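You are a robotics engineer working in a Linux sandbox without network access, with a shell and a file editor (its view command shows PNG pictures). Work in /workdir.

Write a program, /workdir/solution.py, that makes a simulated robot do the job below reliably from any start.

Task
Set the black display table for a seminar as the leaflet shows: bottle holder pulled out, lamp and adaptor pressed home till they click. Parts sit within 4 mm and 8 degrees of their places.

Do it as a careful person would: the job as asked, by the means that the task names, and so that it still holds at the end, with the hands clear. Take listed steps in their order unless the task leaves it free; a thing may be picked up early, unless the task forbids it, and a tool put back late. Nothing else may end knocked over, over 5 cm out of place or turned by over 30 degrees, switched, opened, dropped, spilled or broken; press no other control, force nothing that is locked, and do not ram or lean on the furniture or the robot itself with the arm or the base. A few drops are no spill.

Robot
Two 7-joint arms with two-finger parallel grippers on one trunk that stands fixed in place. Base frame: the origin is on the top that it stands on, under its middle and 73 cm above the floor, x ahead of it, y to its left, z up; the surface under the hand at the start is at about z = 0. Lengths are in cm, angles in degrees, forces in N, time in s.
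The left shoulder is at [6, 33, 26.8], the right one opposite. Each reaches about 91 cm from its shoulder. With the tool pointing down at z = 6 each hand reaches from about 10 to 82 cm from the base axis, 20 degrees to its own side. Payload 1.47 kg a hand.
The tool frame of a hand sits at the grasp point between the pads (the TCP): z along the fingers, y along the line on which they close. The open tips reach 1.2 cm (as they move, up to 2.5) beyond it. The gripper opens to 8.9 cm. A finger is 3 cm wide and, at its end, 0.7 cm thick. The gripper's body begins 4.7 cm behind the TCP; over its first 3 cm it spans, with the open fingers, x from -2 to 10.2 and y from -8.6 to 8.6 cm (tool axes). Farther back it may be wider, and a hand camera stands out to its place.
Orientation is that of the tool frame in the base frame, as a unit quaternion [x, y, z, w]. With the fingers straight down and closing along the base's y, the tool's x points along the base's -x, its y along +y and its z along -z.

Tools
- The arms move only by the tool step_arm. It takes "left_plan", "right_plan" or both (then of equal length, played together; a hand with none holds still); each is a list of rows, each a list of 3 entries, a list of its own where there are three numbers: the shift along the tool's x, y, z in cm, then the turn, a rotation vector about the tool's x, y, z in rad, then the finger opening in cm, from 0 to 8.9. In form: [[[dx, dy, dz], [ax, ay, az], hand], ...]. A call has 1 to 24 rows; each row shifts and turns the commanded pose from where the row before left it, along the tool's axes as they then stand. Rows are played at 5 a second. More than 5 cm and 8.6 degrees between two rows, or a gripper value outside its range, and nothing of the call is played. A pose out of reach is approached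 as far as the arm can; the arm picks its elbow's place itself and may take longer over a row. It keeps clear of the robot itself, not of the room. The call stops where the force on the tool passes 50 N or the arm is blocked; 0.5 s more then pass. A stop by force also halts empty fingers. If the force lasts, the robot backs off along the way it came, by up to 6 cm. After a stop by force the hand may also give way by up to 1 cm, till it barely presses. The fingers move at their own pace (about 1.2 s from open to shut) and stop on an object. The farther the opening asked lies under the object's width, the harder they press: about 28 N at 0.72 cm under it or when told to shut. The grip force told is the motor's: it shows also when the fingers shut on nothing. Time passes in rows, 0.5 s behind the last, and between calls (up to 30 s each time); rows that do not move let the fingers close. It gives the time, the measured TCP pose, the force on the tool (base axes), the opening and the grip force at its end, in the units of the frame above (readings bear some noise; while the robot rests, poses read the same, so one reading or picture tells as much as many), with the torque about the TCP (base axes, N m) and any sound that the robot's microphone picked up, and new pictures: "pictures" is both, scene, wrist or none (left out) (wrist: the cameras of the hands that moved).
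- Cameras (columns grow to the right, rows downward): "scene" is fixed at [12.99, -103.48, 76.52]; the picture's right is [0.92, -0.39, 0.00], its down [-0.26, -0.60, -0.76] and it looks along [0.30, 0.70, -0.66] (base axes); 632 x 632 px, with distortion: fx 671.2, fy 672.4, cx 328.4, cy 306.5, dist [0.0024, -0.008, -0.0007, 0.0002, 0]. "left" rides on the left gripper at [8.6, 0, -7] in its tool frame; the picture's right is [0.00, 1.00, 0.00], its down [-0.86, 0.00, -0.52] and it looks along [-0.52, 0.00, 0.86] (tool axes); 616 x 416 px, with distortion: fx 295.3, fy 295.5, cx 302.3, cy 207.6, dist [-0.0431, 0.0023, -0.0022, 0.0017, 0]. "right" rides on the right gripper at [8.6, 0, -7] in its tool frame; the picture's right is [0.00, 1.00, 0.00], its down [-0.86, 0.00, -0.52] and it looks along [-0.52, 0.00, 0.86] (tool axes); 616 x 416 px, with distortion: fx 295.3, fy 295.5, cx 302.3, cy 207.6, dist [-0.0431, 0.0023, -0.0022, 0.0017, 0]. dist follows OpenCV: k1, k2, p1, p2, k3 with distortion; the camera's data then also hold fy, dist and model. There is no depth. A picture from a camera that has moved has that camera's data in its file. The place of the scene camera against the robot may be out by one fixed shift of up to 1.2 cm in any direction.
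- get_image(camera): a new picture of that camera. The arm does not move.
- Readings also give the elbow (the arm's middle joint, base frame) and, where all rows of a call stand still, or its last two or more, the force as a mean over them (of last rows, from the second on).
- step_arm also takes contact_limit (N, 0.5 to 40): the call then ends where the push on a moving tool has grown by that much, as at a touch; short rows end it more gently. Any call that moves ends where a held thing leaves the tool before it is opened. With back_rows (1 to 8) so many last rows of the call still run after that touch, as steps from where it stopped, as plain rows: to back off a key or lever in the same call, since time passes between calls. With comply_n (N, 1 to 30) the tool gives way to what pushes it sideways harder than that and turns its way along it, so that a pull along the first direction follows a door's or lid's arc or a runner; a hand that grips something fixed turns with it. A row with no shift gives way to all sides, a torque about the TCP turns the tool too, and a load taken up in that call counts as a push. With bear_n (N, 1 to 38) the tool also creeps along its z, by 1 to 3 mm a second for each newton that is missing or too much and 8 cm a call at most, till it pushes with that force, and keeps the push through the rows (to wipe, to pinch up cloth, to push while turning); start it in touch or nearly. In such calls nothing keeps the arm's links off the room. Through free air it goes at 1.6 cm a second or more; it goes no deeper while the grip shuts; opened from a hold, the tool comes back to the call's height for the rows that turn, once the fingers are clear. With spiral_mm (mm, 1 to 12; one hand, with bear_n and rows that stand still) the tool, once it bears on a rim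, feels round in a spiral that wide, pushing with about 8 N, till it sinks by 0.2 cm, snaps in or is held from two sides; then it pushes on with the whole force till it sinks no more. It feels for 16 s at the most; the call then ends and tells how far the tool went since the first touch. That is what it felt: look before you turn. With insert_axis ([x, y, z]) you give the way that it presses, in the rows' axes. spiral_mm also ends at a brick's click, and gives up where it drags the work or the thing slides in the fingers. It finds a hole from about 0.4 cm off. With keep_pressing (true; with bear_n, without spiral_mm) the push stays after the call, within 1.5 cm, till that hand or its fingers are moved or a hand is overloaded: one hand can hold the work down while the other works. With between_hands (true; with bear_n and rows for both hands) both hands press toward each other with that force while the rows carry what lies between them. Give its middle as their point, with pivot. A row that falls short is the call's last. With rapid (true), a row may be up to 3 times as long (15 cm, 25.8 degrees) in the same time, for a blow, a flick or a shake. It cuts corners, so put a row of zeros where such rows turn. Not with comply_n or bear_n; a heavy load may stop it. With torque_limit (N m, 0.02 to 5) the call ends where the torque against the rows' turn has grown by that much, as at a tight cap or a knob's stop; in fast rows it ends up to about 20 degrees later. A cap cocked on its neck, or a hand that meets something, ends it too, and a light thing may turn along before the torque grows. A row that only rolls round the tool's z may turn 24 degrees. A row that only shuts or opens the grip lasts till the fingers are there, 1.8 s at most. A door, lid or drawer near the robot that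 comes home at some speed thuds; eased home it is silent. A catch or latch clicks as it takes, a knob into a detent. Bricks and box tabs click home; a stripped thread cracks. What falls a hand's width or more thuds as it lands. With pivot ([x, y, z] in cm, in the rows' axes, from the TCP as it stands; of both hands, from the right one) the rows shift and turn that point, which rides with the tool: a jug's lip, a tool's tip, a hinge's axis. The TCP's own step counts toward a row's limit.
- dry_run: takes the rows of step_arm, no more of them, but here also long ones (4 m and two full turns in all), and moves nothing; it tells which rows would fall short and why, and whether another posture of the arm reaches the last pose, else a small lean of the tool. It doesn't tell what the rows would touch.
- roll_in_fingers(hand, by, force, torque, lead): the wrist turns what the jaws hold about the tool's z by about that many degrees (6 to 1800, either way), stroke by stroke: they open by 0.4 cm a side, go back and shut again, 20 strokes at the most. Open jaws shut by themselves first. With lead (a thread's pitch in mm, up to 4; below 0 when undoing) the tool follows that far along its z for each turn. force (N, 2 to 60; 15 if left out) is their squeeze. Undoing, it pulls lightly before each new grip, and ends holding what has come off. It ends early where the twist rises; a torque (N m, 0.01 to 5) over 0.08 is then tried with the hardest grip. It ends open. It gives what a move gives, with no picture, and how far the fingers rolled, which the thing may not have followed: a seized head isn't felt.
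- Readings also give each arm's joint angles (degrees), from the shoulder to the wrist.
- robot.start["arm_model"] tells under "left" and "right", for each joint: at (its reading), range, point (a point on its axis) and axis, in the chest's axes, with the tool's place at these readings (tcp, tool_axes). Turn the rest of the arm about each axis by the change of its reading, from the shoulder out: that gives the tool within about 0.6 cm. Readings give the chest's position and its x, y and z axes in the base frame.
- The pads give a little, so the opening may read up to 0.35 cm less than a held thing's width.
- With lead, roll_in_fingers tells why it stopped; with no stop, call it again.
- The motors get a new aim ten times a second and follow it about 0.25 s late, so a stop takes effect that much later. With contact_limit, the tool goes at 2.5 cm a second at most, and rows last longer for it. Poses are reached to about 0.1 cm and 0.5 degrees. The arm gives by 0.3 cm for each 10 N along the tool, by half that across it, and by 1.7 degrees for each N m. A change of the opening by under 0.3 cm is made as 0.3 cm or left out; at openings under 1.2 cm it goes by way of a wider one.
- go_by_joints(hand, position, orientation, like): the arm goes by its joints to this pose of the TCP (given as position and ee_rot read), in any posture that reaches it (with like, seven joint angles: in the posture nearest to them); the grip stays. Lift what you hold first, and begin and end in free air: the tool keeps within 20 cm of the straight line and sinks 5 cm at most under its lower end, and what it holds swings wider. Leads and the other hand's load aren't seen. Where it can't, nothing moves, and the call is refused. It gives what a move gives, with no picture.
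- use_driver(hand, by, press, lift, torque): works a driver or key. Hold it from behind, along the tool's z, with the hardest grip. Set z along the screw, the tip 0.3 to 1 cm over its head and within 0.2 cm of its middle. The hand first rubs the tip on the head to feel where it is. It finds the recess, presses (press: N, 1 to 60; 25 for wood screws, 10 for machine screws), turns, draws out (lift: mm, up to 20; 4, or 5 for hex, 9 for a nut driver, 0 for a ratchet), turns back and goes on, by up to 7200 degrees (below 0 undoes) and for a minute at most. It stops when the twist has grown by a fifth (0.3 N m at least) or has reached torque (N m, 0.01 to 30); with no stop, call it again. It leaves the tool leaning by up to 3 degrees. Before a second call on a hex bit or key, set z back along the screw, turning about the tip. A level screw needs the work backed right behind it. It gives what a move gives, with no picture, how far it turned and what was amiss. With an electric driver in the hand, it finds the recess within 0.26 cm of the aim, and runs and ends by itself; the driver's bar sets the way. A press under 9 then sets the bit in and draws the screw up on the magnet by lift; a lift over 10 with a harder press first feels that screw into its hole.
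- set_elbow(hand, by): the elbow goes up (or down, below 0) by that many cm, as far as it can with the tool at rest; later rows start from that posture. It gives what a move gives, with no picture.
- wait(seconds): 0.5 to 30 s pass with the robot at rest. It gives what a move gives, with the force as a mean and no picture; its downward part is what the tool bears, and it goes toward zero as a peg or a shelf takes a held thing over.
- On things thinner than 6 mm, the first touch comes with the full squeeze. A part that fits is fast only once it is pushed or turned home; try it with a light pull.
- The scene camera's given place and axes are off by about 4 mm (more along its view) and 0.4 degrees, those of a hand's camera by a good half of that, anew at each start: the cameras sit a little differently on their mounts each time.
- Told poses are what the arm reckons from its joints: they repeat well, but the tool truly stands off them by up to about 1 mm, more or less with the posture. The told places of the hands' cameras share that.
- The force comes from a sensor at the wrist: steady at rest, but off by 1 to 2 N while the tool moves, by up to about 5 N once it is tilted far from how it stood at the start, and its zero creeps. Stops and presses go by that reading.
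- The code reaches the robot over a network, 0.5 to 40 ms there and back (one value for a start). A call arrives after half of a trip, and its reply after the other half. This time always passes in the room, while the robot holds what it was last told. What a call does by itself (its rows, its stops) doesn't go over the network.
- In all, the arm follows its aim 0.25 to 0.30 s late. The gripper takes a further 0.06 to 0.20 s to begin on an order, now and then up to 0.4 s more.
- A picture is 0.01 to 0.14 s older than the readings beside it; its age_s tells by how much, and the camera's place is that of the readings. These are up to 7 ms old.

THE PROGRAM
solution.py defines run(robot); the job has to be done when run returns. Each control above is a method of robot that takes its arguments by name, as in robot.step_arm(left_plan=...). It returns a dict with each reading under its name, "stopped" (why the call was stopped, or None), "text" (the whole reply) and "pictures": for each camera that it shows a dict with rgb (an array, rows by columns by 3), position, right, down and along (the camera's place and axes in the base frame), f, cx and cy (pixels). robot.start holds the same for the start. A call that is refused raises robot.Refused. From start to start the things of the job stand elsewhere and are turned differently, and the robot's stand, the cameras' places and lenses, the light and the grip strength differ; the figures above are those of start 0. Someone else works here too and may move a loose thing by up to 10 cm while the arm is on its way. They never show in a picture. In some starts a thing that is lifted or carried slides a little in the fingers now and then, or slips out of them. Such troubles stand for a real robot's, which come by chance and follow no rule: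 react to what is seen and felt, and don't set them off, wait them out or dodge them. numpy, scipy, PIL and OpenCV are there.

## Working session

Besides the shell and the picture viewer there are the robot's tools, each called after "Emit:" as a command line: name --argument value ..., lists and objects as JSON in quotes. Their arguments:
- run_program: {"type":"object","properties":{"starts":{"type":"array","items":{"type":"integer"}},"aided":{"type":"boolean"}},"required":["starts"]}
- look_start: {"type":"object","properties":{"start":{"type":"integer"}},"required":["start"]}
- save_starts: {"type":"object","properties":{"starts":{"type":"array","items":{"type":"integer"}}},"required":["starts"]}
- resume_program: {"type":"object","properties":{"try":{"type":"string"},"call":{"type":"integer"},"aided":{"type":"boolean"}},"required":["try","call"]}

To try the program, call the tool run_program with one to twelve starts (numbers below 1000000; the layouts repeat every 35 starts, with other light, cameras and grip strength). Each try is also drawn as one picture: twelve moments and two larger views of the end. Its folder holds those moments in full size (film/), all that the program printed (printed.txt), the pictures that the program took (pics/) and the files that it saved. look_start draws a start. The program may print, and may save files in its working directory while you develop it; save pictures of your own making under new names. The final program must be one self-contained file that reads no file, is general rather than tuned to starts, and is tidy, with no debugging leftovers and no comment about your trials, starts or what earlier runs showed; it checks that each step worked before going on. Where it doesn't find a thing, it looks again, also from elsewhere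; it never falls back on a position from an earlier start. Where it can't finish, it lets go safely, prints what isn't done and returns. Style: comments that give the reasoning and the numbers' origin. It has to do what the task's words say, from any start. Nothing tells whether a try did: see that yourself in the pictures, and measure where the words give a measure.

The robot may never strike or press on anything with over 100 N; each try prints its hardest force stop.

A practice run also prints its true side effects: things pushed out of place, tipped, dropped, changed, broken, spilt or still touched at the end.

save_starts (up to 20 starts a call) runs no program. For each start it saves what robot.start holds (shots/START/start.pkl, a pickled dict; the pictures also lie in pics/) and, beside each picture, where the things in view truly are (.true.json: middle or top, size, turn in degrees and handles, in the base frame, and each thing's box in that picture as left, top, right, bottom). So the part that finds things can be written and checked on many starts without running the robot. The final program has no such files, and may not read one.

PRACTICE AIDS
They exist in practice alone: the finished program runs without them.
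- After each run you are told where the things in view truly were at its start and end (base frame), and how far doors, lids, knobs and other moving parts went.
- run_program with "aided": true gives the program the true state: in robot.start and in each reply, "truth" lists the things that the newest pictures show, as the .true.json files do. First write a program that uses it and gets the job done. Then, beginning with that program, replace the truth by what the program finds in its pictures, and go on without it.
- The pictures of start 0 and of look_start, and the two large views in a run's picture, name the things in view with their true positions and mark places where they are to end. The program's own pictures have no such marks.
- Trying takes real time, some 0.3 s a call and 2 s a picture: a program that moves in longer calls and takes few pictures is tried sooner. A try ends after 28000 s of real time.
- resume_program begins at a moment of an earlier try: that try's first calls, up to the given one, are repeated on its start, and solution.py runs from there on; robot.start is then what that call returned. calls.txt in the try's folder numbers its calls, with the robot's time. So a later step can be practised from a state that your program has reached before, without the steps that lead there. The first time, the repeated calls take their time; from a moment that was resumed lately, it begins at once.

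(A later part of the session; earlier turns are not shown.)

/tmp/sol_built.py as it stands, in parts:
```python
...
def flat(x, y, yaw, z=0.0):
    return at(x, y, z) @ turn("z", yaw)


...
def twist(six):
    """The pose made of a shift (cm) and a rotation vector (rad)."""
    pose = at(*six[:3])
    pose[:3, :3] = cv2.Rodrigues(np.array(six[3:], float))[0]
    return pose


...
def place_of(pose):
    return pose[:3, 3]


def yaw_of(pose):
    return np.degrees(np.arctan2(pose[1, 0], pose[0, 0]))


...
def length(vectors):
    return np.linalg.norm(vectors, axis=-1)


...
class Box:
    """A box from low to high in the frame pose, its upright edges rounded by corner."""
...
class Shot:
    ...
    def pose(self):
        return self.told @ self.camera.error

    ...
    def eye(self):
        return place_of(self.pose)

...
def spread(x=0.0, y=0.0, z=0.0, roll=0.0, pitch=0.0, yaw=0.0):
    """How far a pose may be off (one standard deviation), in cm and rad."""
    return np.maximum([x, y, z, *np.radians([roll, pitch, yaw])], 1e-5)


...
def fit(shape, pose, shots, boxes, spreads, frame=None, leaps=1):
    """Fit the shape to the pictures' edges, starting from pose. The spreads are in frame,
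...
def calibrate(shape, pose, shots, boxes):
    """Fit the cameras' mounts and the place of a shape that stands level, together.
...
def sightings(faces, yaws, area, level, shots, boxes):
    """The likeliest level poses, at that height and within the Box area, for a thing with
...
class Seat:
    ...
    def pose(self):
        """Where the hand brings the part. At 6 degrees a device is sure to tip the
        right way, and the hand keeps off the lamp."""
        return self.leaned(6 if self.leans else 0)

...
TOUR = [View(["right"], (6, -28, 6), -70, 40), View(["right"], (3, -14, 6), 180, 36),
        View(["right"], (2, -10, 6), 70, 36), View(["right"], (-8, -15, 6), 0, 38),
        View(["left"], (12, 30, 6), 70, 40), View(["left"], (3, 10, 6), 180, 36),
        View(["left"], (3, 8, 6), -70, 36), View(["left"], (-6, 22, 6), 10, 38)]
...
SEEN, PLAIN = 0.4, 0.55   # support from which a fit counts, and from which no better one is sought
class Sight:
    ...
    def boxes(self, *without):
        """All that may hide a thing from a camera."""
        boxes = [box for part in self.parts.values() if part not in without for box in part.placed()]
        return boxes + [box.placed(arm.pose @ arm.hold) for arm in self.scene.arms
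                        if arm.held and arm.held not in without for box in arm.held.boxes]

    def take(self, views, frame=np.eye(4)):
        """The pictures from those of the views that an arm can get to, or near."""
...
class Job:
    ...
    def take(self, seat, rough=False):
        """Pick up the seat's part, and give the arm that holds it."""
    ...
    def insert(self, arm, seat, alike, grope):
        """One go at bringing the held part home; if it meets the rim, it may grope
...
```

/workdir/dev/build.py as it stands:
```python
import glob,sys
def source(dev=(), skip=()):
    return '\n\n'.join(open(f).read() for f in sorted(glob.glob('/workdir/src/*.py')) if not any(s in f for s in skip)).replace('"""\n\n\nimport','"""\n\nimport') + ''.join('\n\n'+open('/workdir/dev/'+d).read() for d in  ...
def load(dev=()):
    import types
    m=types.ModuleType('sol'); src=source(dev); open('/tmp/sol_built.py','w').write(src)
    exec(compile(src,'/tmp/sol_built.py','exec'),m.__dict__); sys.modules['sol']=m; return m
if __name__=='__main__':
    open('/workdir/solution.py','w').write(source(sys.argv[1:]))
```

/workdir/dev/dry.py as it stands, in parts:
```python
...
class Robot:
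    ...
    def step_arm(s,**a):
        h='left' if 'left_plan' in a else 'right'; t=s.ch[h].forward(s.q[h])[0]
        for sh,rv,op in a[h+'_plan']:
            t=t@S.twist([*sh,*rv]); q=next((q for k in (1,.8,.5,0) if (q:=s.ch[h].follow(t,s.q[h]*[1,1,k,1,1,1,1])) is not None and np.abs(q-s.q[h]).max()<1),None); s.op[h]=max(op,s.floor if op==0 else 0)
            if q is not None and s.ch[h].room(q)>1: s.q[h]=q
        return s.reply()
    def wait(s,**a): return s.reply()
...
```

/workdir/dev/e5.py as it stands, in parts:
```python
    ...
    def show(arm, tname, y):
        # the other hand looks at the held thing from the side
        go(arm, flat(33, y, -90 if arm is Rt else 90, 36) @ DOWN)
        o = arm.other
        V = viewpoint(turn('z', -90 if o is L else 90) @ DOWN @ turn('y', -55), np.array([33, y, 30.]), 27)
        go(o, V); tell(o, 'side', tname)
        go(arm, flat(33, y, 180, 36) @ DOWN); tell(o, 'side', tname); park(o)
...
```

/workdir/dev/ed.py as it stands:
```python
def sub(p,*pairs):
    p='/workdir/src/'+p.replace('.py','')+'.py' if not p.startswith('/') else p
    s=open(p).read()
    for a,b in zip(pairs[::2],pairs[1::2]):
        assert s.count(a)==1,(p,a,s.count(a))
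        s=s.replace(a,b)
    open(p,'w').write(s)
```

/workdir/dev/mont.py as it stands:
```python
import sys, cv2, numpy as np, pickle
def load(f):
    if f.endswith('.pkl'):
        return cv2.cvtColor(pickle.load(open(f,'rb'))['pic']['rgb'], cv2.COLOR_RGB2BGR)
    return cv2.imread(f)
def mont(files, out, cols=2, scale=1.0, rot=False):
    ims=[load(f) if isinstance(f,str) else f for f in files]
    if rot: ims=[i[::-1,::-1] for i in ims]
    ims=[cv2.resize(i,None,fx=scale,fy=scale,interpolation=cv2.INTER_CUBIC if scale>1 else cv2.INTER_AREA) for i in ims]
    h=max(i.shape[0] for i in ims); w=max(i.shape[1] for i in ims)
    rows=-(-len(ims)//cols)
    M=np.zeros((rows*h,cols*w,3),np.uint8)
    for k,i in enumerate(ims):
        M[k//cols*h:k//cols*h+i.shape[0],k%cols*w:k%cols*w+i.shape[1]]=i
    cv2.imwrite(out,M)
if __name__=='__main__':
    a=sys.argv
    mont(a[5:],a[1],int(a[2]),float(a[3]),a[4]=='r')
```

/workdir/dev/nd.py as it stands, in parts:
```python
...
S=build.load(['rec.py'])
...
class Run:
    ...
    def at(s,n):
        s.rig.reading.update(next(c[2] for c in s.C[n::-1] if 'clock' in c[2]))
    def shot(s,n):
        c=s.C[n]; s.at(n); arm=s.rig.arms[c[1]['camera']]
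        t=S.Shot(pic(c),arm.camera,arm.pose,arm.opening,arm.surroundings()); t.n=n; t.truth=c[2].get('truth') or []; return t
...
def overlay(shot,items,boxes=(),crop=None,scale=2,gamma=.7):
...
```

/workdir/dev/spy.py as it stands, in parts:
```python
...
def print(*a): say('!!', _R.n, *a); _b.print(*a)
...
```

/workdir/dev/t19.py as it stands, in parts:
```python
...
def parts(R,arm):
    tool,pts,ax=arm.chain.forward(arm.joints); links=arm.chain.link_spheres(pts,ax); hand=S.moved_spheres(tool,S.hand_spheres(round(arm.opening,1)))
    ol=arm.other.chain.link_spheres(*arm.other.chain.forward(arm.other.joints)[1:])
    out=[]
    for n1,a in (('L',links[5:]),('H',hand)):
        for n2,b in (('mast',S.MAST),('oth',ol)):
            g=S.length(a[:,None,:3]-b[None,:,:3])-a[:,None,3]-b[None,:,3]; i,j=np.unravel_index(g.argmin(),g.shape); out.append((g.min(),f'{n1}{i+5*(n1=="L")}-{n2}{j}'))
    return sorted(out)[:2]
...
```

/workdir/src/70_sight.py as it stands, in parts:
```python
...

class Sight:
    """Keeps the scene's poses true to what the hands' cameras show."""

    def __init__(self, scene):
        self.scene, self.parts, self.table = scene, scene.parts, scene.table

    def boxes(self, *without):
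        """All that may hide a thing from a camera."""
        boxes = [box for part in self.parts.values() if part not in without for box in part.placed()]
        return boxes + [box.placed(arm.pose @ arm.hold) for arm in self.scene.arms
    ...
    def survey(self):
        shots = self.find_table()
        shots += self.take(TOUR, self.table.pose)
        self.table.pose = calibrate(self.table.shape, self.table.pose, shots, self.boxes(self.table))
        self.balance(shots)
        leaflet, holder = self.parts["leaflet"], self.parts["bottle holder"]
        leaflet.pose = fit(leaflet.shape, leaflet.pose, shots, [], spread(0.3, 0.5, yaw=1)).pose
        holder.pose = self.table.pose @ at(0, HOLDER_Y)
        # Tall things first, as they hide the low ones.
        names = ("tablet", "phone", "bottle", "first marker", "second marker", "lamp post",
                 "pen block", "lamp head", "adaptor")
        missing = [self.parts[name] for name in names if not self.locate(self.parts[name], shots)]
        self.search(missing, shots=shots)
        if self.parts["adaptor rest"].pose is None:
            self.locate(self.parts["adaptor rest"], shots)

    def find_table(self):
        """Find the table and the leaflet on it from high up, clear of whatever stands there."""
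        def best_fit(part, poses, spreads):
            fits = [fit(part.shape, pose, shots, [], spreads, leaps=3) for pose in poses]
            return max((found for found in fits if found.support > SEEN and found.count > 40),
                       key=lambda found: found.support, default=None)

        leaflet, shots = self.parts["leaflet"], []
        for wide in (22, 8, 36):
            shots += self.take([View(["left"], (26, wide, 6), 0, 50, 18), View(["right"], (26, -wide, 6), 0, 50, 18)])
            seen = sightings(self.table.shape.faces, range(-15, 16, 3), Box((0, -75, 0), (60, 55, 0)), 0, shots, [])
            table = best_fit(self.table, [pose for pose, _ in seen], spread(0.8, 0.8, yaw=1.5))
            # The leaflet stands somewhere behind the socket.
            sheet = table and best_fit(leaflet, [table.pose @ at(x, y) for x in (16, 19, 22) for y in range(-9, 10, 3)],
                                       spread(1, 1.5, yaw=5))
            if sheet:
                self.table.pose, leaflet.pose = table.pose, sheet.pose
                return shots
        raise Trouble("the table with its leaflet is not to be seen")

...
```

```bash
cd /workdir; export OMP_NUM_THREADS=1 OPENBLAS_NUM_THREADS=1; cat dev/ed.py; python3 - <<'E'
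import sys; sys.path.insert(0,'dev')
from ed import sub
sub('70_sight','''        shots += self.take(TOUR, self.table.pose)
        self.table.pose = calibrate(self.table.shape, self.table.pose, shots, self.boxes(self.table))
''','''        shots += self.take(TOUR, self.table.pose)
        # Seen from all sides, the table cannot be misplaced by what hides part of it from one.
        table = self.fit_table(shots)
        self.table.pose = calibrate(self.table.shape, table.pose if table else self.table.pose, shots, self.boxes(self.table))
''')
sub('70_sight','''    def find_table(self):
        """Find the table and the leaflet on it from high up, clear of whatever stands there."""
        def best_fit(part, poses, spreads):
            fits = [fit(part.shape, pose, shots, [], spreads, leaps=3) for pose in poses]
            return max((found for found in fits if found.support > SEEN and found.count > 40),
                       key=lambda found: found.support, default=None)

        leaflet, shots = self.parts["leaflet"], []
''','''    def fit_table(self, shots):
        """The table's Fit, or None. A thing before its socket plate makes it seem to lie to one side."""
        seen = sightings(self.table.shape.faces, range(-15, 16, 3), Box((0, -75, 0), (60, 55, 0)), 0, shots, [])
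        return best_fit(self.table.shape, [pose @ at(0, y) for pose, _ in seen[:2] for y in (0, -3, 3)], shots,
                        spread(0.8, 0.8, yaw=1.5))

    def find_table(self):
        """Find the table and the leaflet on it from high up, clear of whatever stands there."""
        leaflet, shots = self.parts["leaflet"], []
''')
sub('70_sight','''            seen = sightings(self.table.shape.faces, range(-15, 16, 3), Box((0, -75, 0), (60, 55, 0)), 0, shots, [])
            table = best_fit(self.table, [pose for pose, _ in seen], spread(0.8, 0.8, yaw=1.5))
            # The leaflet stands somewhere behind the socket.
            sheet = table and best_fit(leaflet, [table.pose @ at(x, y) for x in (16, 19, 22) for y in range(-9, 10, 3)],
                                       spread(1, 1.5, yaw=5))
''','''            table = self.fit_table(shots)
            # The leaflet stands somewhere behind the socket.
            sheet = table and best_fit(leaflet.shape, [table.pose @ at(x, y) for x in (16, 19, 22) for y in range(-9, 10, 3)],
                                       shots, spread(1, 1.5, yaw=5))
''')
sub('70_sight','''class Sight:
''','''def best_fit(shape, poses, shots, spreads):
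    """The best of the fits of a large shape that begin at these poses, or None if it does not show."""
    fits = [fit(shape, pose, shots, [], spreads, leaps=3) for pose in poses]
    return max((found for found in fits if found.support > SEEN and found.count > 40),
               key=lambda found: found.support, default=None)


class Sight:
''')
E
cat > dev/cal.py <<'E'
"""cal.py part nparts extra : redo the first calibration of recorded runs, with extra mount errors"""
from nd import *
runs=[d for d in sorted(glob.glob('/workdir/runs/0*')) if glob.glob(d+'/notes.pkl') and int(d.split('/')[-1][:3])>=15]
runs=list({d.split('start')[-1]:d for d in runs}.values())
if len(sys.argv)>4: runs=[d for d in runs if int(d.split('start')[-1])%35 in eval(sys.argv[4])]
extra=float(sys.argv[3]); rng=np.random.default_rng(int(sys.argv[1]))
for d in runs[int(sys.argv[1])::int(sys.argv[2])]:
    try:
        R=Run(d); hs=[t for c in R.C if isinstance(c[2],dict) for t in c[2].get('truth') or [] if t['name']=='display table bottle holder']
        h=hs[0]['centre']; T=S.flat(h[0]-5.8,h[1]-18.35,0); n0=int([l for l in open(d+'/log.txt') if ' locate ' in l][0].split()[0])
    except Exception as e: continue
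    for a in R.sc.arms: a.camera.error=np.eye(4); a.camera.gain=None
    shots=[R.shot(k) for k in R.pics if k<=n0]; off={a.camera:S.twist(rng.standard_normal(6)*extra*np.r_[.22,.22,.22,np.radians([.25]*3)]) for a in R.sc.arms}
    for s in shots: s.told=s.told@off[s.camera]
    R.si.take=lambda *a,q=[shots[:2],shots[2:4],[]]:q.pop(0)
    t0=time.time()
    try: R.si.find_table()
    except S.Trouble as e: print(d[-12:],e); continue
    e=lambda P:(S.place_of(P)[:2]-S.place_of(T)[:2]).round(2)
    P0=R.sc.table.pose; out=[d[-12:],e(P0)]; tb=R.sc.table
    f=R.si.fit_table(shots); out+=[f and e(f.pose),f and round(f.support,2)]
    P=S.calibrate(tb.shape,f.pose if f else P0,shots,R.si.boxes(tb))
    F=[S.fit(tb.shape,P,[s],R.si.boxes(tb),S.spread(.02,.02,yaw=.02),leaps=0) for s in shots]
    m=min(x.support for x in F if x.count>100)
    print(*out,'|',e(P),'yaw %.2f'%S.yaw_of(P),'min %.2f'%m,'%.0fs'%(time.time()-t0),'BAD'*(m<.7 or S.length(e(P))>.2),flush=True)
E
cd dev; (python3 cal.py 0 2 0 > /tmp/c0.txt & python3 cal.py 1 2 0 > /tmp/c1.txt; wait); cat /tmp/c0.txt /tmp/c1.txt | sed 's/  */ /g; s/.*start//'
```

```text
def sub(p,*pairs):
    p='/workdir/src/'+p.replace('.py','')+'.py' if not p.startswith('/') else p
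    s=open(p).read()
    for a,b in zip(pairs[::2],pairs[1::2]):
        assert s.count(a)==1,(p,a,s.count(a))
        s=s.replace(a,b)
    open(p,'w').write(s)Traceback (most recent call last):
  File "/workdir/dev/cal.py", line 25, in <module>
    print(*out,'|',e(P),'yaw %.2f'%S.yaw_of(P),'min %.2f'%m,'%.0fs'%(time.time()-t0),'BAD'*(m<.7 or S.length(e(P))>.2),flush=True)
                                                                                     ~~~~~^^~~~~~~~~~~~~~~~~~~~~~~~~~~
TypeError: can't multiply sequence by non-int of type 'numpy.bool'
Traceback (most recent call last):
  File "/workdir/dev/cal.py", line 25, in <module>
    print(*out,'|',e(P),'yaw %.2f'%S.yaw_of(P),'min %.2f'%m,'%.0fs'%(time.time()-t0),'BAD'*(m<.7 or S.length(e(P))>.2),flush=True)
                                                                                     ~~~~~^^~~~~~~~~~~~~~~~~~~~~~~~~~~
TypeError: can't multiply sequence by non-int of type 'numpy.bool'
```

```bash
cd /workdir/dev; export OMP_NUM_THREADS=1 OPENBLAS_NUM_THREADS=1; sed -i "s/'BAD'\*(m<.7/'BAD'*bool(m<.7/" cal.py; (python3 cal.py 0 2 0 > /tmp/c0.txt & python3 cal.py 1 2 0 > /tmp/c1.txt; wait); cat /tmp/c0.txt /tmp/c1.txt | sed 's/  */ /g; s/.*start//'
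```

```text
47 [-0.21 0. ] [ 0.07 -0.02] 0.65 | [0.01 0.04] yaw -0.03 min 1.00 4s 
67 [-0.31 -0.3 ] [-0.27 -0.17] 0.59 | [-0.08 -0.03] yaw -0.00 min 1.00 3s 
71 [-0.09 -0.23] [-0.05 -0.14] 0.73 | [-0.01 -0.02] yaw 0.19 min 1.00 4s 
81 [-0.22 0.11] [-0.04 0.06] 0.65 | [-0.02 -0.05] yaw 0.02 min 1.00 4s 
88 [-0.11 -0.2 ] [-0.09 -0.06] 0.75 | [ 0.02 -0.02] yaw 0.00 min 1.00 4s 
55 [-0.27 0.03] [-0.19 -0.13] 0.61 | [-0.05 -0.06] yaw 0.14 min 1.00 4s 
141 [-0.4 0.35] [0.06 0.1 ] 0.59 | [0. 0.04] yaw -0.15 min 1.00 4s 
188 [-0.06 0.06] [-0.1 0.01] 0.88 | [-0.1 0.02] yaw -0.21 min 1.00 4s 
190 [-0.16 -0.16] [-0.07 -0.14] 0.83 | [-0.07 -0.06] yaw 0.08 min 1.00 4s 
194 [-0.09 0.27] [-0.11 0.18] 0.62 | [ 0.03 -0. ] yaw 0.06 min 1.00 4s 
197 [-0.22 -0.24] [ 0.02 -0.05] 0.55 | [ 0.04 -0.04] yaw 0.09 min 1.00 4s 
199 [-0.2 -0.21] [-0.04 0.15] 0.84 | [-0.04 -0.03] yaw -0.10 min 1.00 4s 
202 [-0.03 -0.04] [ 0.06 -0.07] 0.62 | [-0.05 0. ] yaw -0.09 min 1.00 4s 
204 [-0.13 -0.17] [-0.01 -0.06] 0.71 | [-0.09 -0.02] yaw 0.37 min 0.98 4s 
206 [-0.01 -0.21] [ 0.08 -0.04] 0.67 | [ 0.04 -0. ] yaw -0.27 min 1.00 4s 
209 [-0.36 -0.12] [-0.14 0.01] 0.72 | [-0.08 -0.08] yaw -0.07 min 1.00 3s 
213 [-0.42 -0.01] [-0.07 -0.08] 0.55 | [-0.05 -0.07] yaw 0.02 min 1.00 3s 
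215 [-0.35 -0.38] [-0.25 -0.29] 0.82 | [-0.14 -0.16] yaw 0.04 min 1.00 3s BAD
217 [-0.02 0.31] [0.01 0.23] 0.61 | [-0.02 -0.03] yaw 0.03 min 1.00 4s 
300 [-0.21 -0.11] [-0.12 -0.14] 0.83 | [-0.02 -0.08] yaw 0.06 min 1.00 4s 
310 [-0.7 -0.75] [0.22 0.2 ] 0.5 | [-0.04 -0.04] yaw -0.10 min 1.00 4s 
316 [ 0.11 -0.34] [-0.08 -0.03] 0.67 | [ 0.02 -0.07] yaw 0.02 min 1.00 4s 
318 [-0.42 -0.25] [-0.12 -0.25] 0.68 | [-0.09 -0.07] yaw -0.06 min 1.00 4s 
328 [ 0.07 -0.16] [ 0.02 -0.08] 0.86 | [-0.01 0.04] yaw -0.08 min 1.00 4s 
333 [-0.43 -0.01] [-0.35 -0.03] 0.67 | [-0.05 -0.11] yaw 0.12 min 1.00 4s 
336 [-0.31 -0.34] [-0.18 -0.17] 0.55 | [-0.15 0.01] yaw -0.02 min 0.99 4s 
347 [-0.09 -0.37] [0.05 0.16] 0.61 | [-0.01 0. ] yaw -0.01 min 1.00 3s 
61 [-0.22 -0.07] [-0.18 -0. ] 0.75 | [-0.04 -0.03] yaw -0.06 min 1.00 4s 
102 [-0.35 0.08] [-0.2 -0.16] 0.71 | [ 0.01 -0.04] yaw -0.10 min 1.00 3s 
80 [-0.13 0.05] [-0.1 0.04] 0.63 | [-0.09 0.03] yaw -0.08 min 1.00 4s 
82 [ 0.03 -0.45] [-0.01 -0.32] 0.75 | [ 0.01 -0.08] yaw 0.14 min 1.00 4s 
52 [-0.34 0.31] [-0.38 0.3 ] 0.59 | [-0.02 -0.04] yaw 0.03 min 1.00 4s 
137 [ 0.16 -0.21] [ 0.05 -0.12] 0.69 | [ 0.05 -0.05] yaw -0.04 min 1.00 3s 
150 [-0.42 -0.14] [-0.27 0.01] 0.63 | [-0.06 -0.07] yaw -0.03 min 1.00 4s 
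189 [-0.12 0.19] [-0.14 0.04] 0.62 | [-0.06 -0.02] yaw -0.08 min 1.00 4s 
191 [-0.09 -0.1 ] [ 0.04 -0. ] 0.68 | [-0.04 -0.05] yaw -0.06 min 1.00 4s 
196 [-0.06 -0.16] [ 0. -0.] 0.78 | [ 0.05 -0.05] yaw 0.09 min 1.00 4s 
198 [-0.06 -0.05] [-0.09 0.05] 0.92 | [-0.05 -0.02] yaw -0.02 min 1.00 4s 
200 [-0.51 -0.13] [-0.39 0. ] 0.57 | [-0.1 -0.04] yaw 0.16 min 1.00 4s 
203 [-0.47 -0.31] [-0.26 -0.14] 0.59 | [-0.09 -0.09] yaw -0.08 min 0.95 4s 
205 [-0.31 -0.05] [-0.11 -0.06] 0.85 | [-0.11 -0.07] yaw -0.32 min 0.98 4s 
208 the table with its leaflet is not to be seen
212 [-0.23 -0.21] [-0.01 -0.09] 0.65 | [-0.05 -0.05] yaw -0.06 min 1.00 4s 
214 [0.21 0.09] [-0.2 -0.14] 0.74 | [-0.11 -0.08] yaw -0.16 min 1.00 4s 
216 [ 0.09 -0.14] [-0.06 -0.14] 0.75 | [-0.04 -0.09] yaw 0.03 min 0.97 4s 
218 [-0.27 0.01] [-0.28 0.02] 0.54 | [-0.02 -0. ] yaw -0.15 min 0.96 4s 
306 [-0.46 0.19] [-0.45 0.22] 0.57 | [ 0.02 -0.03] yaw -0.05 min 1.00 3s 
315 [-0.22 0.23] [-0.22 0.09] 0.59 | [-0.15 -0. ] yaw -0.11 min 1.00 3s 
317 [ 0.08 -0.21] [-0.15 -0.23] 0.55 | [-0.09 -0.06] yaw -0.06 min 1.00 4s 
325 [-0.13 -0.26] [-0.08 -0.13] 0.64 | [-0.03 -0.14] yaw 0.09 min 1.00 4s 
332 [ 0.09 -0.05] [ 0.07 -0.07] 0.71 | [ 0.03 -0.09] yaw 0.02 min 0.99 4s 
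335 [-0.04 0.11] [-0.03 0.1 ] 0.94 | [-0.04 0.04] yaw 0.02 min 1.00 4s 
342 [0.02 0.09] [-0.05 0.03] 0.9 | [-0.01 -0.01] yaw 0.03 min 1.00 4s 
```

```bash
cd /workdir; for s in 316 318 342; do echo "## $s"; awk '/detour bottle/{f=1} f{print; n++} n>17{exit}' runs/027_start$s/log.txt | cut -c1-230; done
```

```text
## 316
  detour bottle (np.float64(0.0), [9.0, -15.0, 8.3])
  plan bottle left 0.0 width 3.1 tilt 0.0
  302 check bottle True 0.85/150 err [0.06, 0.02, -0.0] yaw 0.0 tilt 0
  305 check bottle True 0.87/167 err [0.06, 0.05, -0.0] yaw 0.0 tilt 0
  310 rest 0.77/150 moved [0.03, 0.02, -0.0] ang 0.0 err [-0.05, 0.03, 0.0] yaw 0.0 tilt 0
  316 hand 0.63/150 0.66 moved [0.0, 0.0, 0.0] ang 0.0 err [-0.03, 0.0, -0.04] yaw 0.0 tilt 0
      shift [-0.06, 0.02, -0.0] 1.00/83
  319 hand 0.61/151 0.68 moved [0.0, 0.0, 0.0] ang 0.0 err [-0.01, -0.02, -0.07] yaw 0.0 tilt 0
      shift [-0.01, 0.03, -0.0] 1.00/45
   # 321 step_arm 475.0 stopped in row 4 (left hand): TOUCH
  321 insert True off [-0.01, 0.05, 0.02]
  333 confirm bottle False 0.18/444 off 0.05 0.0 err [0.09, -1.65, 0.0] yaw 0.0 tilt 0
!! 333 Trouble: the bottle did not stay where it was put
  360 locate bottle 4 ([-20.7, 8.7, 8.3], 'up', [0.0, -0.0, 1.0]) err [0.06, -0.06, -0.0] yaw 0.0 tilt 0
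== pull 360
  377 check bottle holder True 0.81/20 [-0.01, 18.41, 0.0]
  386 check bottle holder True 0.70/98 [-8.63, 18.39, 0.0]
== bottle 386 586.6 cpu 41.38
## 318
  detour bottle (np.float64(0.0), [19.0, 3.0, 8.3])
  plan bottle left 0.0 width 3.1 tilt 0.0
  322 check bottle True 0.80/150 err [0.04, 0.03, -0.0] yaw 0.0 tilt 0
  325 check bottle True 0.81/168 err [0.04, 0.05, -0.0] yaw 0.0 tilt 0
  330 rest 0.70/149 moved [-0.05, 0.03, -0.0] ang 0.0 err [-0.09, 0.05, -0.0] yaw 0.0 tilt 0
  335 hand 0.72/150 0.81 moved [0.03, -0.01, 0.12] ang 0.54 err [-0.01, -0.01, 0.12] yaw 0.0 tilt 0
      shift [-0.03, 0.09, -0.0] 1.00/45
  338 hand 0.77/152 0.77 moved [0.0, 0.0, 0.0] ang 0.0 err [-0.06, 0.06, 0.1] yaw 0.0 tilt 1
      shift [-0.01, 0.09, -0.0] 1.00/23
   # 340 step_arm 477.0 stopped in row 4 (left hand): TOUCH
  340 insert True off [-0.01, 0.11, -0.11]
  351 confirm bottle False 0.16/444 off 0.11 0.0 err [0.09, -2.29, 0.0] yaw 0.0 tilt 0
!! 351 Trouble: the bottle did not stay where it was put
  363 locate bottle 4 ([-5.7, 37.4, 8.3], 'up', [-0.0, -0.0, 1.0]) err [0.02, -0.01, -0.0] yaw 0.0 tilt 0
== pull 363
  369 check bottle holder True 0.82/34 [-0.12, 18.37, 0.0]
  378 check bottle holder True 0.88/91 [-8.64, 18.42, 0.0]
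== bottle 378 543.5 cpu 43.41
## 342
  detour bottle (np.float64(0.0), [32.7, 15.0, 15.0])
  plan bottle right 0.0 width 3.1 tilt 0.0
  384 check bottle True 0.87/151 err [0.0, -0.02, -0.0] yaw 0.0 tilt 0
  387 check bottle True 0.85/165 err [-0.04, -0.02, -0.0] yaw 0.0 tilt 0
  392 rest 0.72/152 moved [0.07, 0.02, 0.0] ang 0.0 err [0.11, -0.08, 0.0] yaw 0.0 tilt 0
  397 hand 0.71/144 0.83 moved [-0.1, 0.06, -0.05] ang 0.69 err [0.04, -0.07, -0.06] yaw 0.0 tilt 1
      shift [0.0, 0.09, -0.0] 1.00/160
  400 hand 0.87/149 0.87 moved [0.0, 0.0, 0.0] ang 0.0 err [-0.03, -0.03, -0.03] yaw 0.0 tilt 1
      shift [-0.02, 0.06, -0.0] 1.00/131
   # 402 step_arm 615.8 stopped in row 4 (right hand): TOUCH
  402 insert True off [-0.0, 0.06, 0.06]
  413 confirm bottle False 0.29/440 off 0.06 0.0 err [-0.02, -2.2, -0.0] yaw 0.0 tilt 0
!! 413 Trouble: the bottle did not stay where it was put
  425 locate bottle 4 ([8.1, 24.3, 15.0], 'up', [0.0, -0.0, 1.0]) err [0.06, -0.01, -0.0] yaw 0.0 tilt 0
== pull 425
  430 check bottle holder True 0.74/34 [-0.14, 18.27, -0.0]
  439 check bottle holder True 0.86/86 [-8.68, 18.38, 0.0]
== bottle 439 679.6 cpu 59.1
```

```bash
cd /workdir/dev; export OMP_NUM_THREADS=1 OPENBLAS_NUM_THREADS=1; cat > /tmp/b.py <<'E'
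import sys; sys.path.insert(0,'/workdir/dev')
from nd import *
ims=[]
for run,a,b in (('027_start316',314,328),('027_start318',333,347),('027_start342',395,409)):
    R=Run(run); print(run)
    for n in range(a+5,b):
        c=R.C[n]; r=c[2]; h='right' if run.endswith('342') else 'left'
        bt=[(t['centre'],t['tilt']) for t in r.get('truth') or [] if t['name']=='small bottle']
        arg=c[1].get(h+'_plan'); 
        print(n,c[0],r.get('clock'),r.get(h+'_position'),r.get(h+'_opening'),r.get(h+'_wrist_force'),arg and (len(arg),arg[-1][2]),bt)
    R.at(a+7); print(R.rig.arms[h].pose[:3,:3].round(2).tolist())
    ks=[k for k in R.pics if a<=k<b]
    ims+=[overlay(R.shot(k),[],scale=1) for k in ks[1:4]]
mont(ims,'/workdir/v/a.png',3)
E
python3 /tmp/b.py
```

```text
027_start316
319 get_image None None None None None [([8.9, -15.0, 9.2], 0)]
320 step_arm 473.6 [8.93, -14.95, 17.62] 3.07 [-0.2, -0.5, -3.1] (2, 0.0) [([8.9, -14.9, 8.7], 0)]
321 step_arm 475.0 [8.94, -14.97, 17.27] 3.07 [0.0, -0.6, -2.1] (4, 0.0) [([8.9, -15.0, 8.3], 0)]
322 step_arm 475.9 [8.91, -14.98, 17.16] 4.29 [0.1, -0.6, -2.8] (1, 4.27) [([9.0, -14.3, 8.3], 0)]
323 step_arm 477.9 [8.9, -14.99, 26.42] 4.33 [-0.3, -0.5, 0.0] (7, 4.27) [([8.9, -13.3, 8.3], 0)]
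324 wait 478.9 [8.88, -15.01, 26.38] 4.33 [0.0, -0.2, 0.2] None [([8.9, -13.3, 8.3], 0)]
325 get_image None None None None None [([8.9, -13.3, 8.3], 0)]
326 go_by_joints 481.5 [9.01, -16.86, 28.18] 4.33 [-0.3, -0.6, -0.4] None [([8.9, -13.3, 8.3], 0)]
327 step_arm 483.1 [9.01, -16.86, 28.16] 8.88 [-0.3, -0.6, -0.3] (1, 8.9) [([8.9, -13.3, 8.3], 0)]
[[-1.0, 0.0, 0.0], [0.0, 1.0, 0.0], [0.0, 0.0, -1.0]]
027_start318
338 get_image None None None None None [([18.9, 3.1, 9.4], 1)]
339 step_arm 475.6 [18.92, 3.02, 17.75] 3.08 [0.4, -0.5, -2.8] (2, 0.0) [([18.9, 3.0, 8.8], 0)]
340 step_arm 477.0 [18.95, 3.09, 17.26] 3.08 [0.4, -0.5, -2.1] (4, 0.0) [([19.0, 3.1, 8.3], 0)]
341 step_arm 478.2 [18.94, 3.08, 17.16] 4.28 [0.5, -0.6, -2.2] (1, 4.28) [([19.0, 3.7, 8.3], 1)]
342 step_arm 480.2 [18.92, 3.11, 26.34] 4.31 [0.5, -0.4, 0.5] (7, 4.28) [([18.9, 5.4, 8.3], 0)]
343 wait 481.2 [18.92, 3.1, 26.31] 4.31 [0.5, -0.4, 0.5] None [([18.9, 5.4, 8.3], 0)]
344 get_image None None None None None [([18.9, 5.4, 8.3], 0)]
345 go_by_joints 483.7 [19.0, 1.15, 28.15] 4.31 [0.1, -0.4, 0.5] None [([18.9, 5.4, 8.3], 0)]
346 step_arm 485.2 [19.0, 1.15, 28.13] 8.87 [0.1, -0.5, 0.5] (1, 8.9) [([18.9, 5.4, 8.3], 0)]
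[[-1.0, -0.0, -0.01], [-0.0, 1.0, -0.0], [0.01, 0.0, -1.0]]
027_start342
400 get_image None None None None None [([32.7, 15.2, 16.0], 1)]
401 step_arm 614.5 [32.67, 14.99, 24.23] 3.07 [0.5, -0.7, -4.3] (2, 0.0) [([32.7, 15.1, 15.3], 1)]
402 step_arm 615.8 [32.7, 15.03, 23.98] 3.07 [0.8, -0.6, -2.8] (4, 0.0) [([32.7, 15.1, 15.0], 1)]
403 step_arm 617.0 [32.69, 15.01, 23.88] 4.19 [0.7, -1.0, -3.4] (1, 4.27) [([32.7, 15.6, 15.0], 0)]
404 step_arm 618.9 [32.76, 15.01, 33.11] 4.19 [0.4, -0.8, -1.3] (7, 4.27) [([32.7, 17.3, 15.0], 0)]
405 wait 620.0 [32.74, 15.01, 33.1] 4.19 [0.7, -0.7, -1.2] None [([32.7, 17.3, 15.0], 0)]
406 get_image None None None None None [([32.7, 17.3, 15.0], 0)]
407 go_by_joints 626.1 [32.66, 13.21, 34.81] 4.19 [1.7, -0.5, -0.7] None [([32.7, 17.3, 15.0], 0)]
408 step_arm 627.7 [32.65, 13.22, 34.81] 8.9 [1.6, -0.4, -0.9] (1, 8.9) [([32.7, 17.3, 15.0], 0)]
[[-1.0, 0.0, -0.01], [0.0, 1.0, 0.0], [0.01, 0.0, -1.0]]
```

View /workdir/v/a.png

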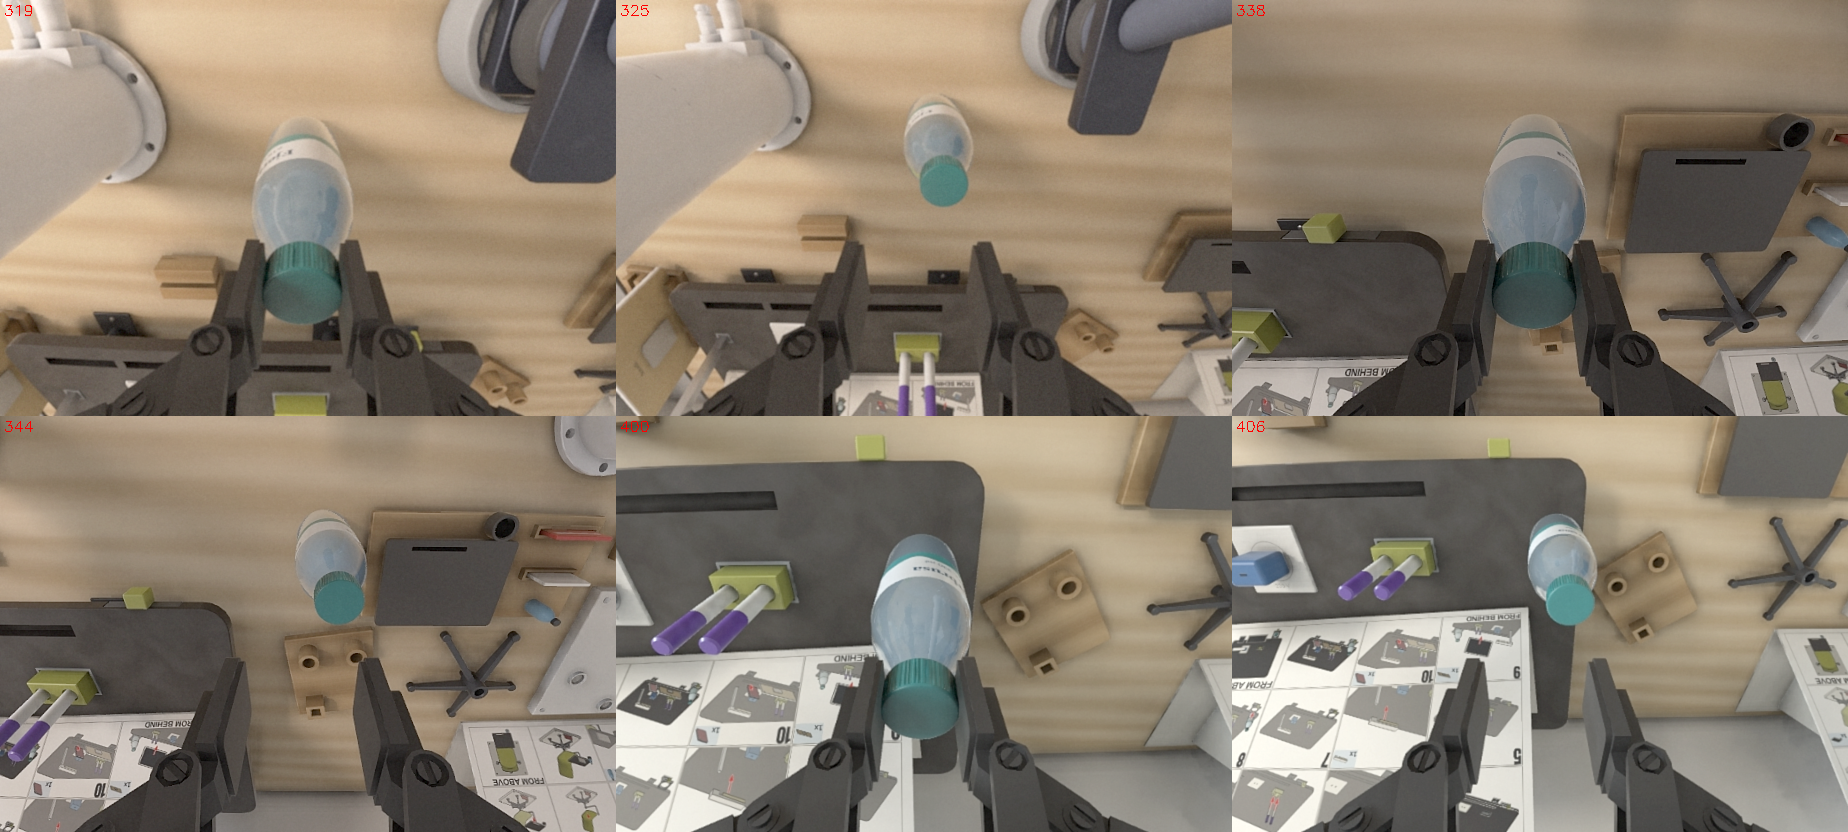

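```bash
cd /workdir; grep -h -A14 "detour bottle" runs/0*/log.txt | grep -E "confirm bottle" | cut -c1-120; grep -c . runs/027_start316/calls.txt; sed -n 318,326p runs/027_start316/calls.txt | cut -c1-200
cp solution.py /tmp/sol_keep.py
cat > solution.py <<'E'
import numpy as np
def run(robot):
    def show(tag,r):
        print(tag,r.get('clock'),r['left_position'],r['left_opening'],r['left_wrist_force'],r['left_wrist_torque'],[(t['centre'],t['tilt'],t['yaw']) for t in r.get('truth') or [] if t['name']=='small bottle'])
    show('start',robot.start)
    show('wait',robot.wait(seconds=1))
    for i in range(2):
        show('nudge',robot.step_arm(left_plan=[[[0,0,0.1],[0,0,0],0]]))
        show('wait',robot.wait(seconds=.5))
    show('open',robot.step_arm(left_plan=[[[0,0,0],[0,0,0],4.3]]))
    for i in range(3): show('wait',robot.wait(seconds=.5))
    show('lift',robot.step_arm(left_plan=[[[0,0,-1.3],[0,0,0],4.3]]*7))
    for i in range(2): show('wait',robot.wait(seconds=.5))
E
```

```text
  328 confirm bottle True 1.00/89 off 0.19 0.7 err [0.06, 0.01, 0.03] yaw 0.0 tilt 0
  424 confirm bottle True 1.00/197 off 0.10 0.2 err [0.03, -0.11, 0.09] yaw 0.0 tilt 0
  368 confirm bottle True 1.00/194 off 0.02 0.9 err [-0.09, 0.01, -0.02] yaw 0.0 tilt 0
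  356 confirm bottle True 1.00/76 off 0.16 0.8 err [0.09, -0.06, -0.02] yaw 0.0 tilt 0
  377 confirm bottle False 0.14/450 off 0.08 0.0 err [-0.08, 2.66, 0.0] yaw 0.0 tilt 0
  371 confirm bottle True 1.00/197 off 0.18 0.4 err [-0.03, -0.2, 0.08] yaw 0.0 tilt 0
  422 confirm bottle True 1.00/153 off 0.19 1.0 err [0.09, 0.09, 0.02] yaw 0.0 tilt 0
  703 confirm bottle False 0.19/430 off 0.08 0.0 err [-0.12, -2.02, 0.0] yaw 0.0 tilt 0
  145 confirm bottle True 1.00/272 off 0.15 0.2 err [-0.18, -0.09, 0.09] yaw 0.0 tilt 0
  102 confirm bottle True 1.00/238 off 0.21 0.4 err [-0.01, -0.09, 0.09] yaw 0.0 tilt 0
  340 confirm bottle True 1.00/175 off 0.15 0.3 err [-0.04, 0.15, 0.01] yaw 0.0 tilt 0
  333 confirm bottle False 0.18/444 off 0.05 0.0 err [0.09, -1.65, 0.0] yaw 0.0 tilt 0
  320 confirm bottle True 1.00/170 off 0.13 0.0 err [-0.03, -0.02, 0.0] yaw 0.0 tilt 0
  351 confirm bottle False 0.16/444 off 0.11 0.0 err [0.09, -2.29, 0.0] yaw 0.0 tilt 0
  345 confirm bottle True 1.00/146 off 0.07 0.0 err [0.04, 0.09, -0.0] yaw 0.0 tilt 0
  386 confirm bottle True 1.00/391 off 1.58 0.0 err [-0.0, -0.16, -0.0] yaw 0.0 tilt 0
  413 confirm bottle False 0.29/440 off 0.06 0.0 err [-0.02, -2.2, -0.0] yaw 0.0 tilt 0
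501
318 472.5 s wait
319 472.5 s get_image
320 473.6 s step_arm
321 475.0 s step_arm
322 475.9 s step_arm
323 477.9 s step_arm
324 478.9 s wait
325 479.0 s get_image
326 481.5 s go_by_joints
```

Emit:
resume_program --try "027_start316" --call 321 --aided true

```text
start 316: the program ran to its end; ended at 489 s after 12 calls; force stops 0; side effects: none; picture: runs/028_start316/film.png
truly, at the start (base frame, cm): small bottle middle [19.5, -12.0, 8.3], turned 79.0 degrees; display tablet middle [40.5, -55.2, 8.1], turned -7.0 degrees; phone middle [39.9, -59.9, 8.2], turned -7.0 degrees; board marker middle [47.5, 18.1, 7.1], turned -127.0 degrees; board marker middle [44.0, 13.3, 7.1], turned -127.0 degrees; pen block middle [19.0, -20.3, 2.2], turned -170.0 degrees; lamp post middle [51.2, 7.6, 9.7], turned -127.0 degrees; lamp head middle [22.0, -42.4, 1.0], turned -150.0 degrees; mains adaptor middle [17.1, -31.3, 3.0], turned -43.0 degrees; grey castor wheel middle [18.3, -71.8, 0.9], turned -90.0 degrees; castor body middle [32.4, -77.3, 2.8], turned -90.0 degrees; grey castor wheel middle [18.3, -80.2, 0.9], turned -90.0 degrees; marker board middle [49.4, 12.7, 1.8], turned -127.0 degrees; leaflet middle [58.0, -25.9, 20.0], turned -90.0 degrees; castor stem middle [18.3, -87.5, 2.8], turned -90.0 degrees; body rest middle [33.0, -77.2, 1.5], turned -90.0 degrees
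truly, at the end (base frame, cm): display tablet middle [40.5, -55.2, 8.1], turned -7.0 degrees; phone middle [39.9, -59.9, 8.2], turned -7.0 degrees; board marker middle [39.7, -13.5, 11.4], turned -64.0 degrees; board marker middle [39.7, -16.8, 11.4], turned -37.0 degrees; pen block middle [39.6, -15.1, 6.9], turned 90.0 degrees; lamp post middle [39.6, -44.3, 12.7], turned 90.0 degrees; lamp head middle [39.4, -38.7, 20.7], turned -88.0 degrees; mains adaptor middle [40.1, -32.2, 8.3], turned 90.0 degrees; adaptor rest middle [23.9, -27.6, 1.3], turned -90.0 degrees
start 474.6 [8.97, -15.0, 17.29] 3.07 [0.0, -0.2, -1.9] [0.05, -0.01, 0.01] [([9.1, -15.0, 8.3], 1, 59.0)]
wait 476.1 [8.98, -15.02, 17.29] 3.07 [-0.2, -0.1, -2.8] [0.07, -0.01, 0.01] [([9.1, -15.0, 8.3], 1, 59.0)]
nudge 476.9 [8.99, -15.02, 17.29] 3.07 [-0.1, 0.2, -0.4] [0.09, -0.01, -0.01] [([9.1, -15.0, 8.3], 1, 59.0)]
wait 477.9 [8.99, -15.01, 17.29] 3.07 [0.1, 0.0, 0.2] [0.06, 0.0, 0.0] [([9.1, -15.0, 8.3], 1, 59.0)]
nudge 478.7 [9.0, -15.03, 17.29] 3.07 [0.4, 0.1, 2.4] [0.12, 0.03, 0.0] [([9.1, -15.0, 8.3], 1, 59.0)]
wait 479.8 [9.0, -15.02, 17.29] 3.07 [0.4, -0.1, 3.0] [0.13, 0.03, 0.0] [([9.1, -15.0, 8.3], 1, 59.0)]
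open 481.8 [8.98, -14.97, 17.29] 4.33 [0.1, -0.6, 0.3] [0.06, 0.0, 0.0] [([9.1, -15.0, 8.3], 0, 59.0)]
wait 482.8 [8.98, -14.96, 17.29] 4.33 [0.1, -0.6, 0.2] [0.06, 0.0, 0.0] [([9.1, -15.0, 8.3], 0, 59.0)]
wait 483.8 [8.98, -14.97, 17.29] 4.33 [0.0, -0.4, 0.2] [0.04, -0.02, 0.0] [([9.1, -15.0, 8.3], 0, 59.0)]
wait 484.8 [8.98, -14.97, 17.29] 4.33 [-0.2, -0.6, 0.2] [0.06, -0.04, 0.0] [([9.1, -15.0, 8.3], 0, 59.0)]
lift 486.8 [8.85, -15.01, 26.23] 4.33 [-0.1, -0.5, 0.0] [0.05, -0.01, 0.0] [([9.1, -15.0, 8.3], 0, 59.0)]
wait 487.8 [8.84, -15.02, 26.19] 4.33 [-0.2, -0.6, -0.2] [0.06, -0.02, 0.0] [([9.1, -15.0, 8.3], 0, 59.0)]
wait 488.9 [8.84, -15.01, 26.2] 4.33 [-0.2, -0.5, 0.1] [0.06, -0.03, 0.01] [([9.1, -15.0, 8.3], 0, 59.0)]
```

```bash
cd /workdir; sed -i 's/for i in range(2):$/for i in range(0):/; /show(.wait.,robot.wait(seconds=1))/d' solution.py; cat solution.py | sed -n 5,12p
```

```text
    show('start',robot.start)
    for i in range(0):
        show('nudge',robot.step_arm(left_plan=[[[0,0,0.1],[0,0,0],0]]))
        show('wait',robot.wait(seconds=.5))
    show('open',robot.step_arm(left_plan=[[[0,0,0],[0,0,0],4.3]]))
    for i in range(3): show('wait',robot.wait(seconds=.5))
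    show('lift',robot.step_arm(left_plan=[[[0,0,-1.3],[0,0,0],4.3]]*7))
    for i in range(2): show('wait',robot.wait(seconds=.5))
```

Emit:
resume_program --try "027_start316" --call 321 --aided true

```text
start 316: the program ran to its end; ended at 483 s after 7 calls; force stops 0; side effects: none; picture: runs/029_start316/film.png
truly, at the start (base frame, cm): small bottle middle [19.5, -12.0, 8.3], turned 79.0 degrees; display tablet middle [40.5, -55.2, 8.1], turned -7.0 degrees; phone middle [39.9, -59.9, 8.2], turned -7.0 degrees; board marker middle [47.5, 18.1, 7.1], turned -127.0 degrees; board marker middle [44.0, 13.3, 7.1], turned -127.0 degrees; pen block middle [19.0, -20.3, 2.2], turned -170.0 degrees; lamp post middle [51.2, 7.6, 9.7], turned -127.0 degrees; lamp head middle [22.0, -42.4, 1.0], turned -150.0 degrees; mains adaptor middle [17.1, -31.3, 3.0], turned -43.0 degrees; grey castor wheel middle [18.3, -71.8, 0.9], turned -90.0 degrees; castor body middle [32.4, -77.3, 2.8], turned -90.0 degrees; grey castor wheel middle [18.3, -80.2, 0.9], turned -90.0 degrees; marker board middle [49.4, 12.7, 1.8], turned -127.0 degrees; leaflet middle [58.0, -25.9, 20.0], turned -90.0 degrees; castor stem middle [18.3, -87.5, 2.8], turned -90.0 degrees; body rest middle [33.0, -77.2, 1.5], turned -90.0 degrees
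truly, at the end (base frame, cm): small bottle middle [9.1, -15.0, 8.3], turned 59.0 degrees; display tablet middle [40.5, -55.2, 8.1], turned -7.0 degrees; phone middle [39.9, -59.9, 8.2], turned -7.0 degrees; board marker middle [39.7, -13.5, 11.4], turned -64.0 degrees; board marker middle [39.7, -16.8, 11.4], turned -37.0 degrees; pen block middle [39.6, -15.1, 6.9], turned 90.0 degrees; lamp post middle [39.6, -44.3, 12.7], turned 90.0 degrees; lamp head middle [39.4, -38.7, 20.7], turned -88.0 degrees; mains adaptor middle [40.1, -32.2, 8.3], turned 90.0 degrees; adaptor rest middle [23.9, -27.6, 1.3], turned -90.0 degrees; display table bottle holder middle [35.5, -3.6, 5.0], slid to 0.0 (shut 0.0, open 8.6)
truly, parts that move: display table bottle holder slides from 0 (shut) to 86 (open) mm: 0 at the start, 0 to 0 on the way, 0 at the end
start 474.6 [8.97, -15.0, 17.29] 3.07 [0.0, -0.2, -1.9] [0.05, -0.01, 0.01] [([9.1, -15.0, 8.3], 1, 59.0)]
open 475.8 [8.98, -15.0, 17.29] 4.33 [-0.2, -0.4, 0.3] [0.04, -0.03, -0.01] [([9.1, -15.0, 8.3], 0, 59.0)]
wait 476.8 [8.98, -15.0, 17.29] 4.33 [0.0, -0.3, 0.1] [0.03, 0.0, 0.0] [([9.1, -15.0, 8.3], 0, 59.0)]
wait 477.9 [8.97, -15.0, 17.29] 4.33 [-0.1, -0.2, 0.2] [0.01, -0.02, -0.01] [([9.1, -15.0, 8.3], 0, 59.0)]
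wait 478.9 [8.98, -15.0, 17.29] 4.33 [-0.1, -0.5, 0.0] [0.05, -0.01, -0.01] [([9.1, -15.0, 8.3], 0, 59.0)]
lift 480.9 [8.9, -15.0, 26.45] 4.33 [-0.2, -0.5, 0.0] [0.05, -0.02, 0.0] [([9.1, -15.0, 8.3], 0, 59.0)]
wait 481.9 [8.89, -15.01, 26.41] 4.33 [-0.1, -0.4, 0.1] [0.03, -0.01, 0.0] [([9.1, -15.0, 8.3], 0, 59.0)]
wait 482.9 [8.89, -15.01, 26.42] 4.33 [0.0, -0.4, 0.1] [0.04, -0.01, 0.0] [([9.1, -15.0, 8.3], 0, 59.0)]
```

```bash
cd /workdir; cat > solution.py <<'E'
import numpy as np
def run(robot):
    def bt(r): return [t for t in r.get('truth') or [] if t['name']=='small bottle'][0]
    def show(tag,r):
        t=bt(r); print(' ',tag,r.get('clock'),r['left_position'],r['left_opening'],r['left_wrist_force'],t['centre'],t['tilt'],r['stopped'] and 'stop'); return r
    def mv(d,n,op,**k): return robot.step_arm(left_plan=[[[-d[0]/n,d[1]/n,-d[2]/n],[0,0,0],op]]*n,**k)
    r=robot.start
    for k in range(12):
        mode='ABC'[k%3]; print(mode)
        r=mv([0,0,17.7-r['left_position'][2]],2,0)
        r=show('touch',mv([0,0,-1],4,0,contact_limit=3))
        if mode=='B':
            r=show('press',mv([0,0,-.2],1,0))
        r=show('open',mv([0,0,0],1,4.27 if mode!='C' else 6))
        r=show('lift',mv([0,0,9],7,4.27 if mode!='C' else 6))
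        c=np.array(bt(r)['centre'])+[0,0,9.0]
        r=mv((c-r['left_position'])*[1,1,0],2,4.3); r=mv(c-r['left_position'],8,4.3); r=mv([0,0,0],1,0)
        r=mv([0,0,2],2,0); r=mv([9-r['left_position'][0],-15-r['left_position'][1],0],2,0)
E
```

```text
(no output)
```

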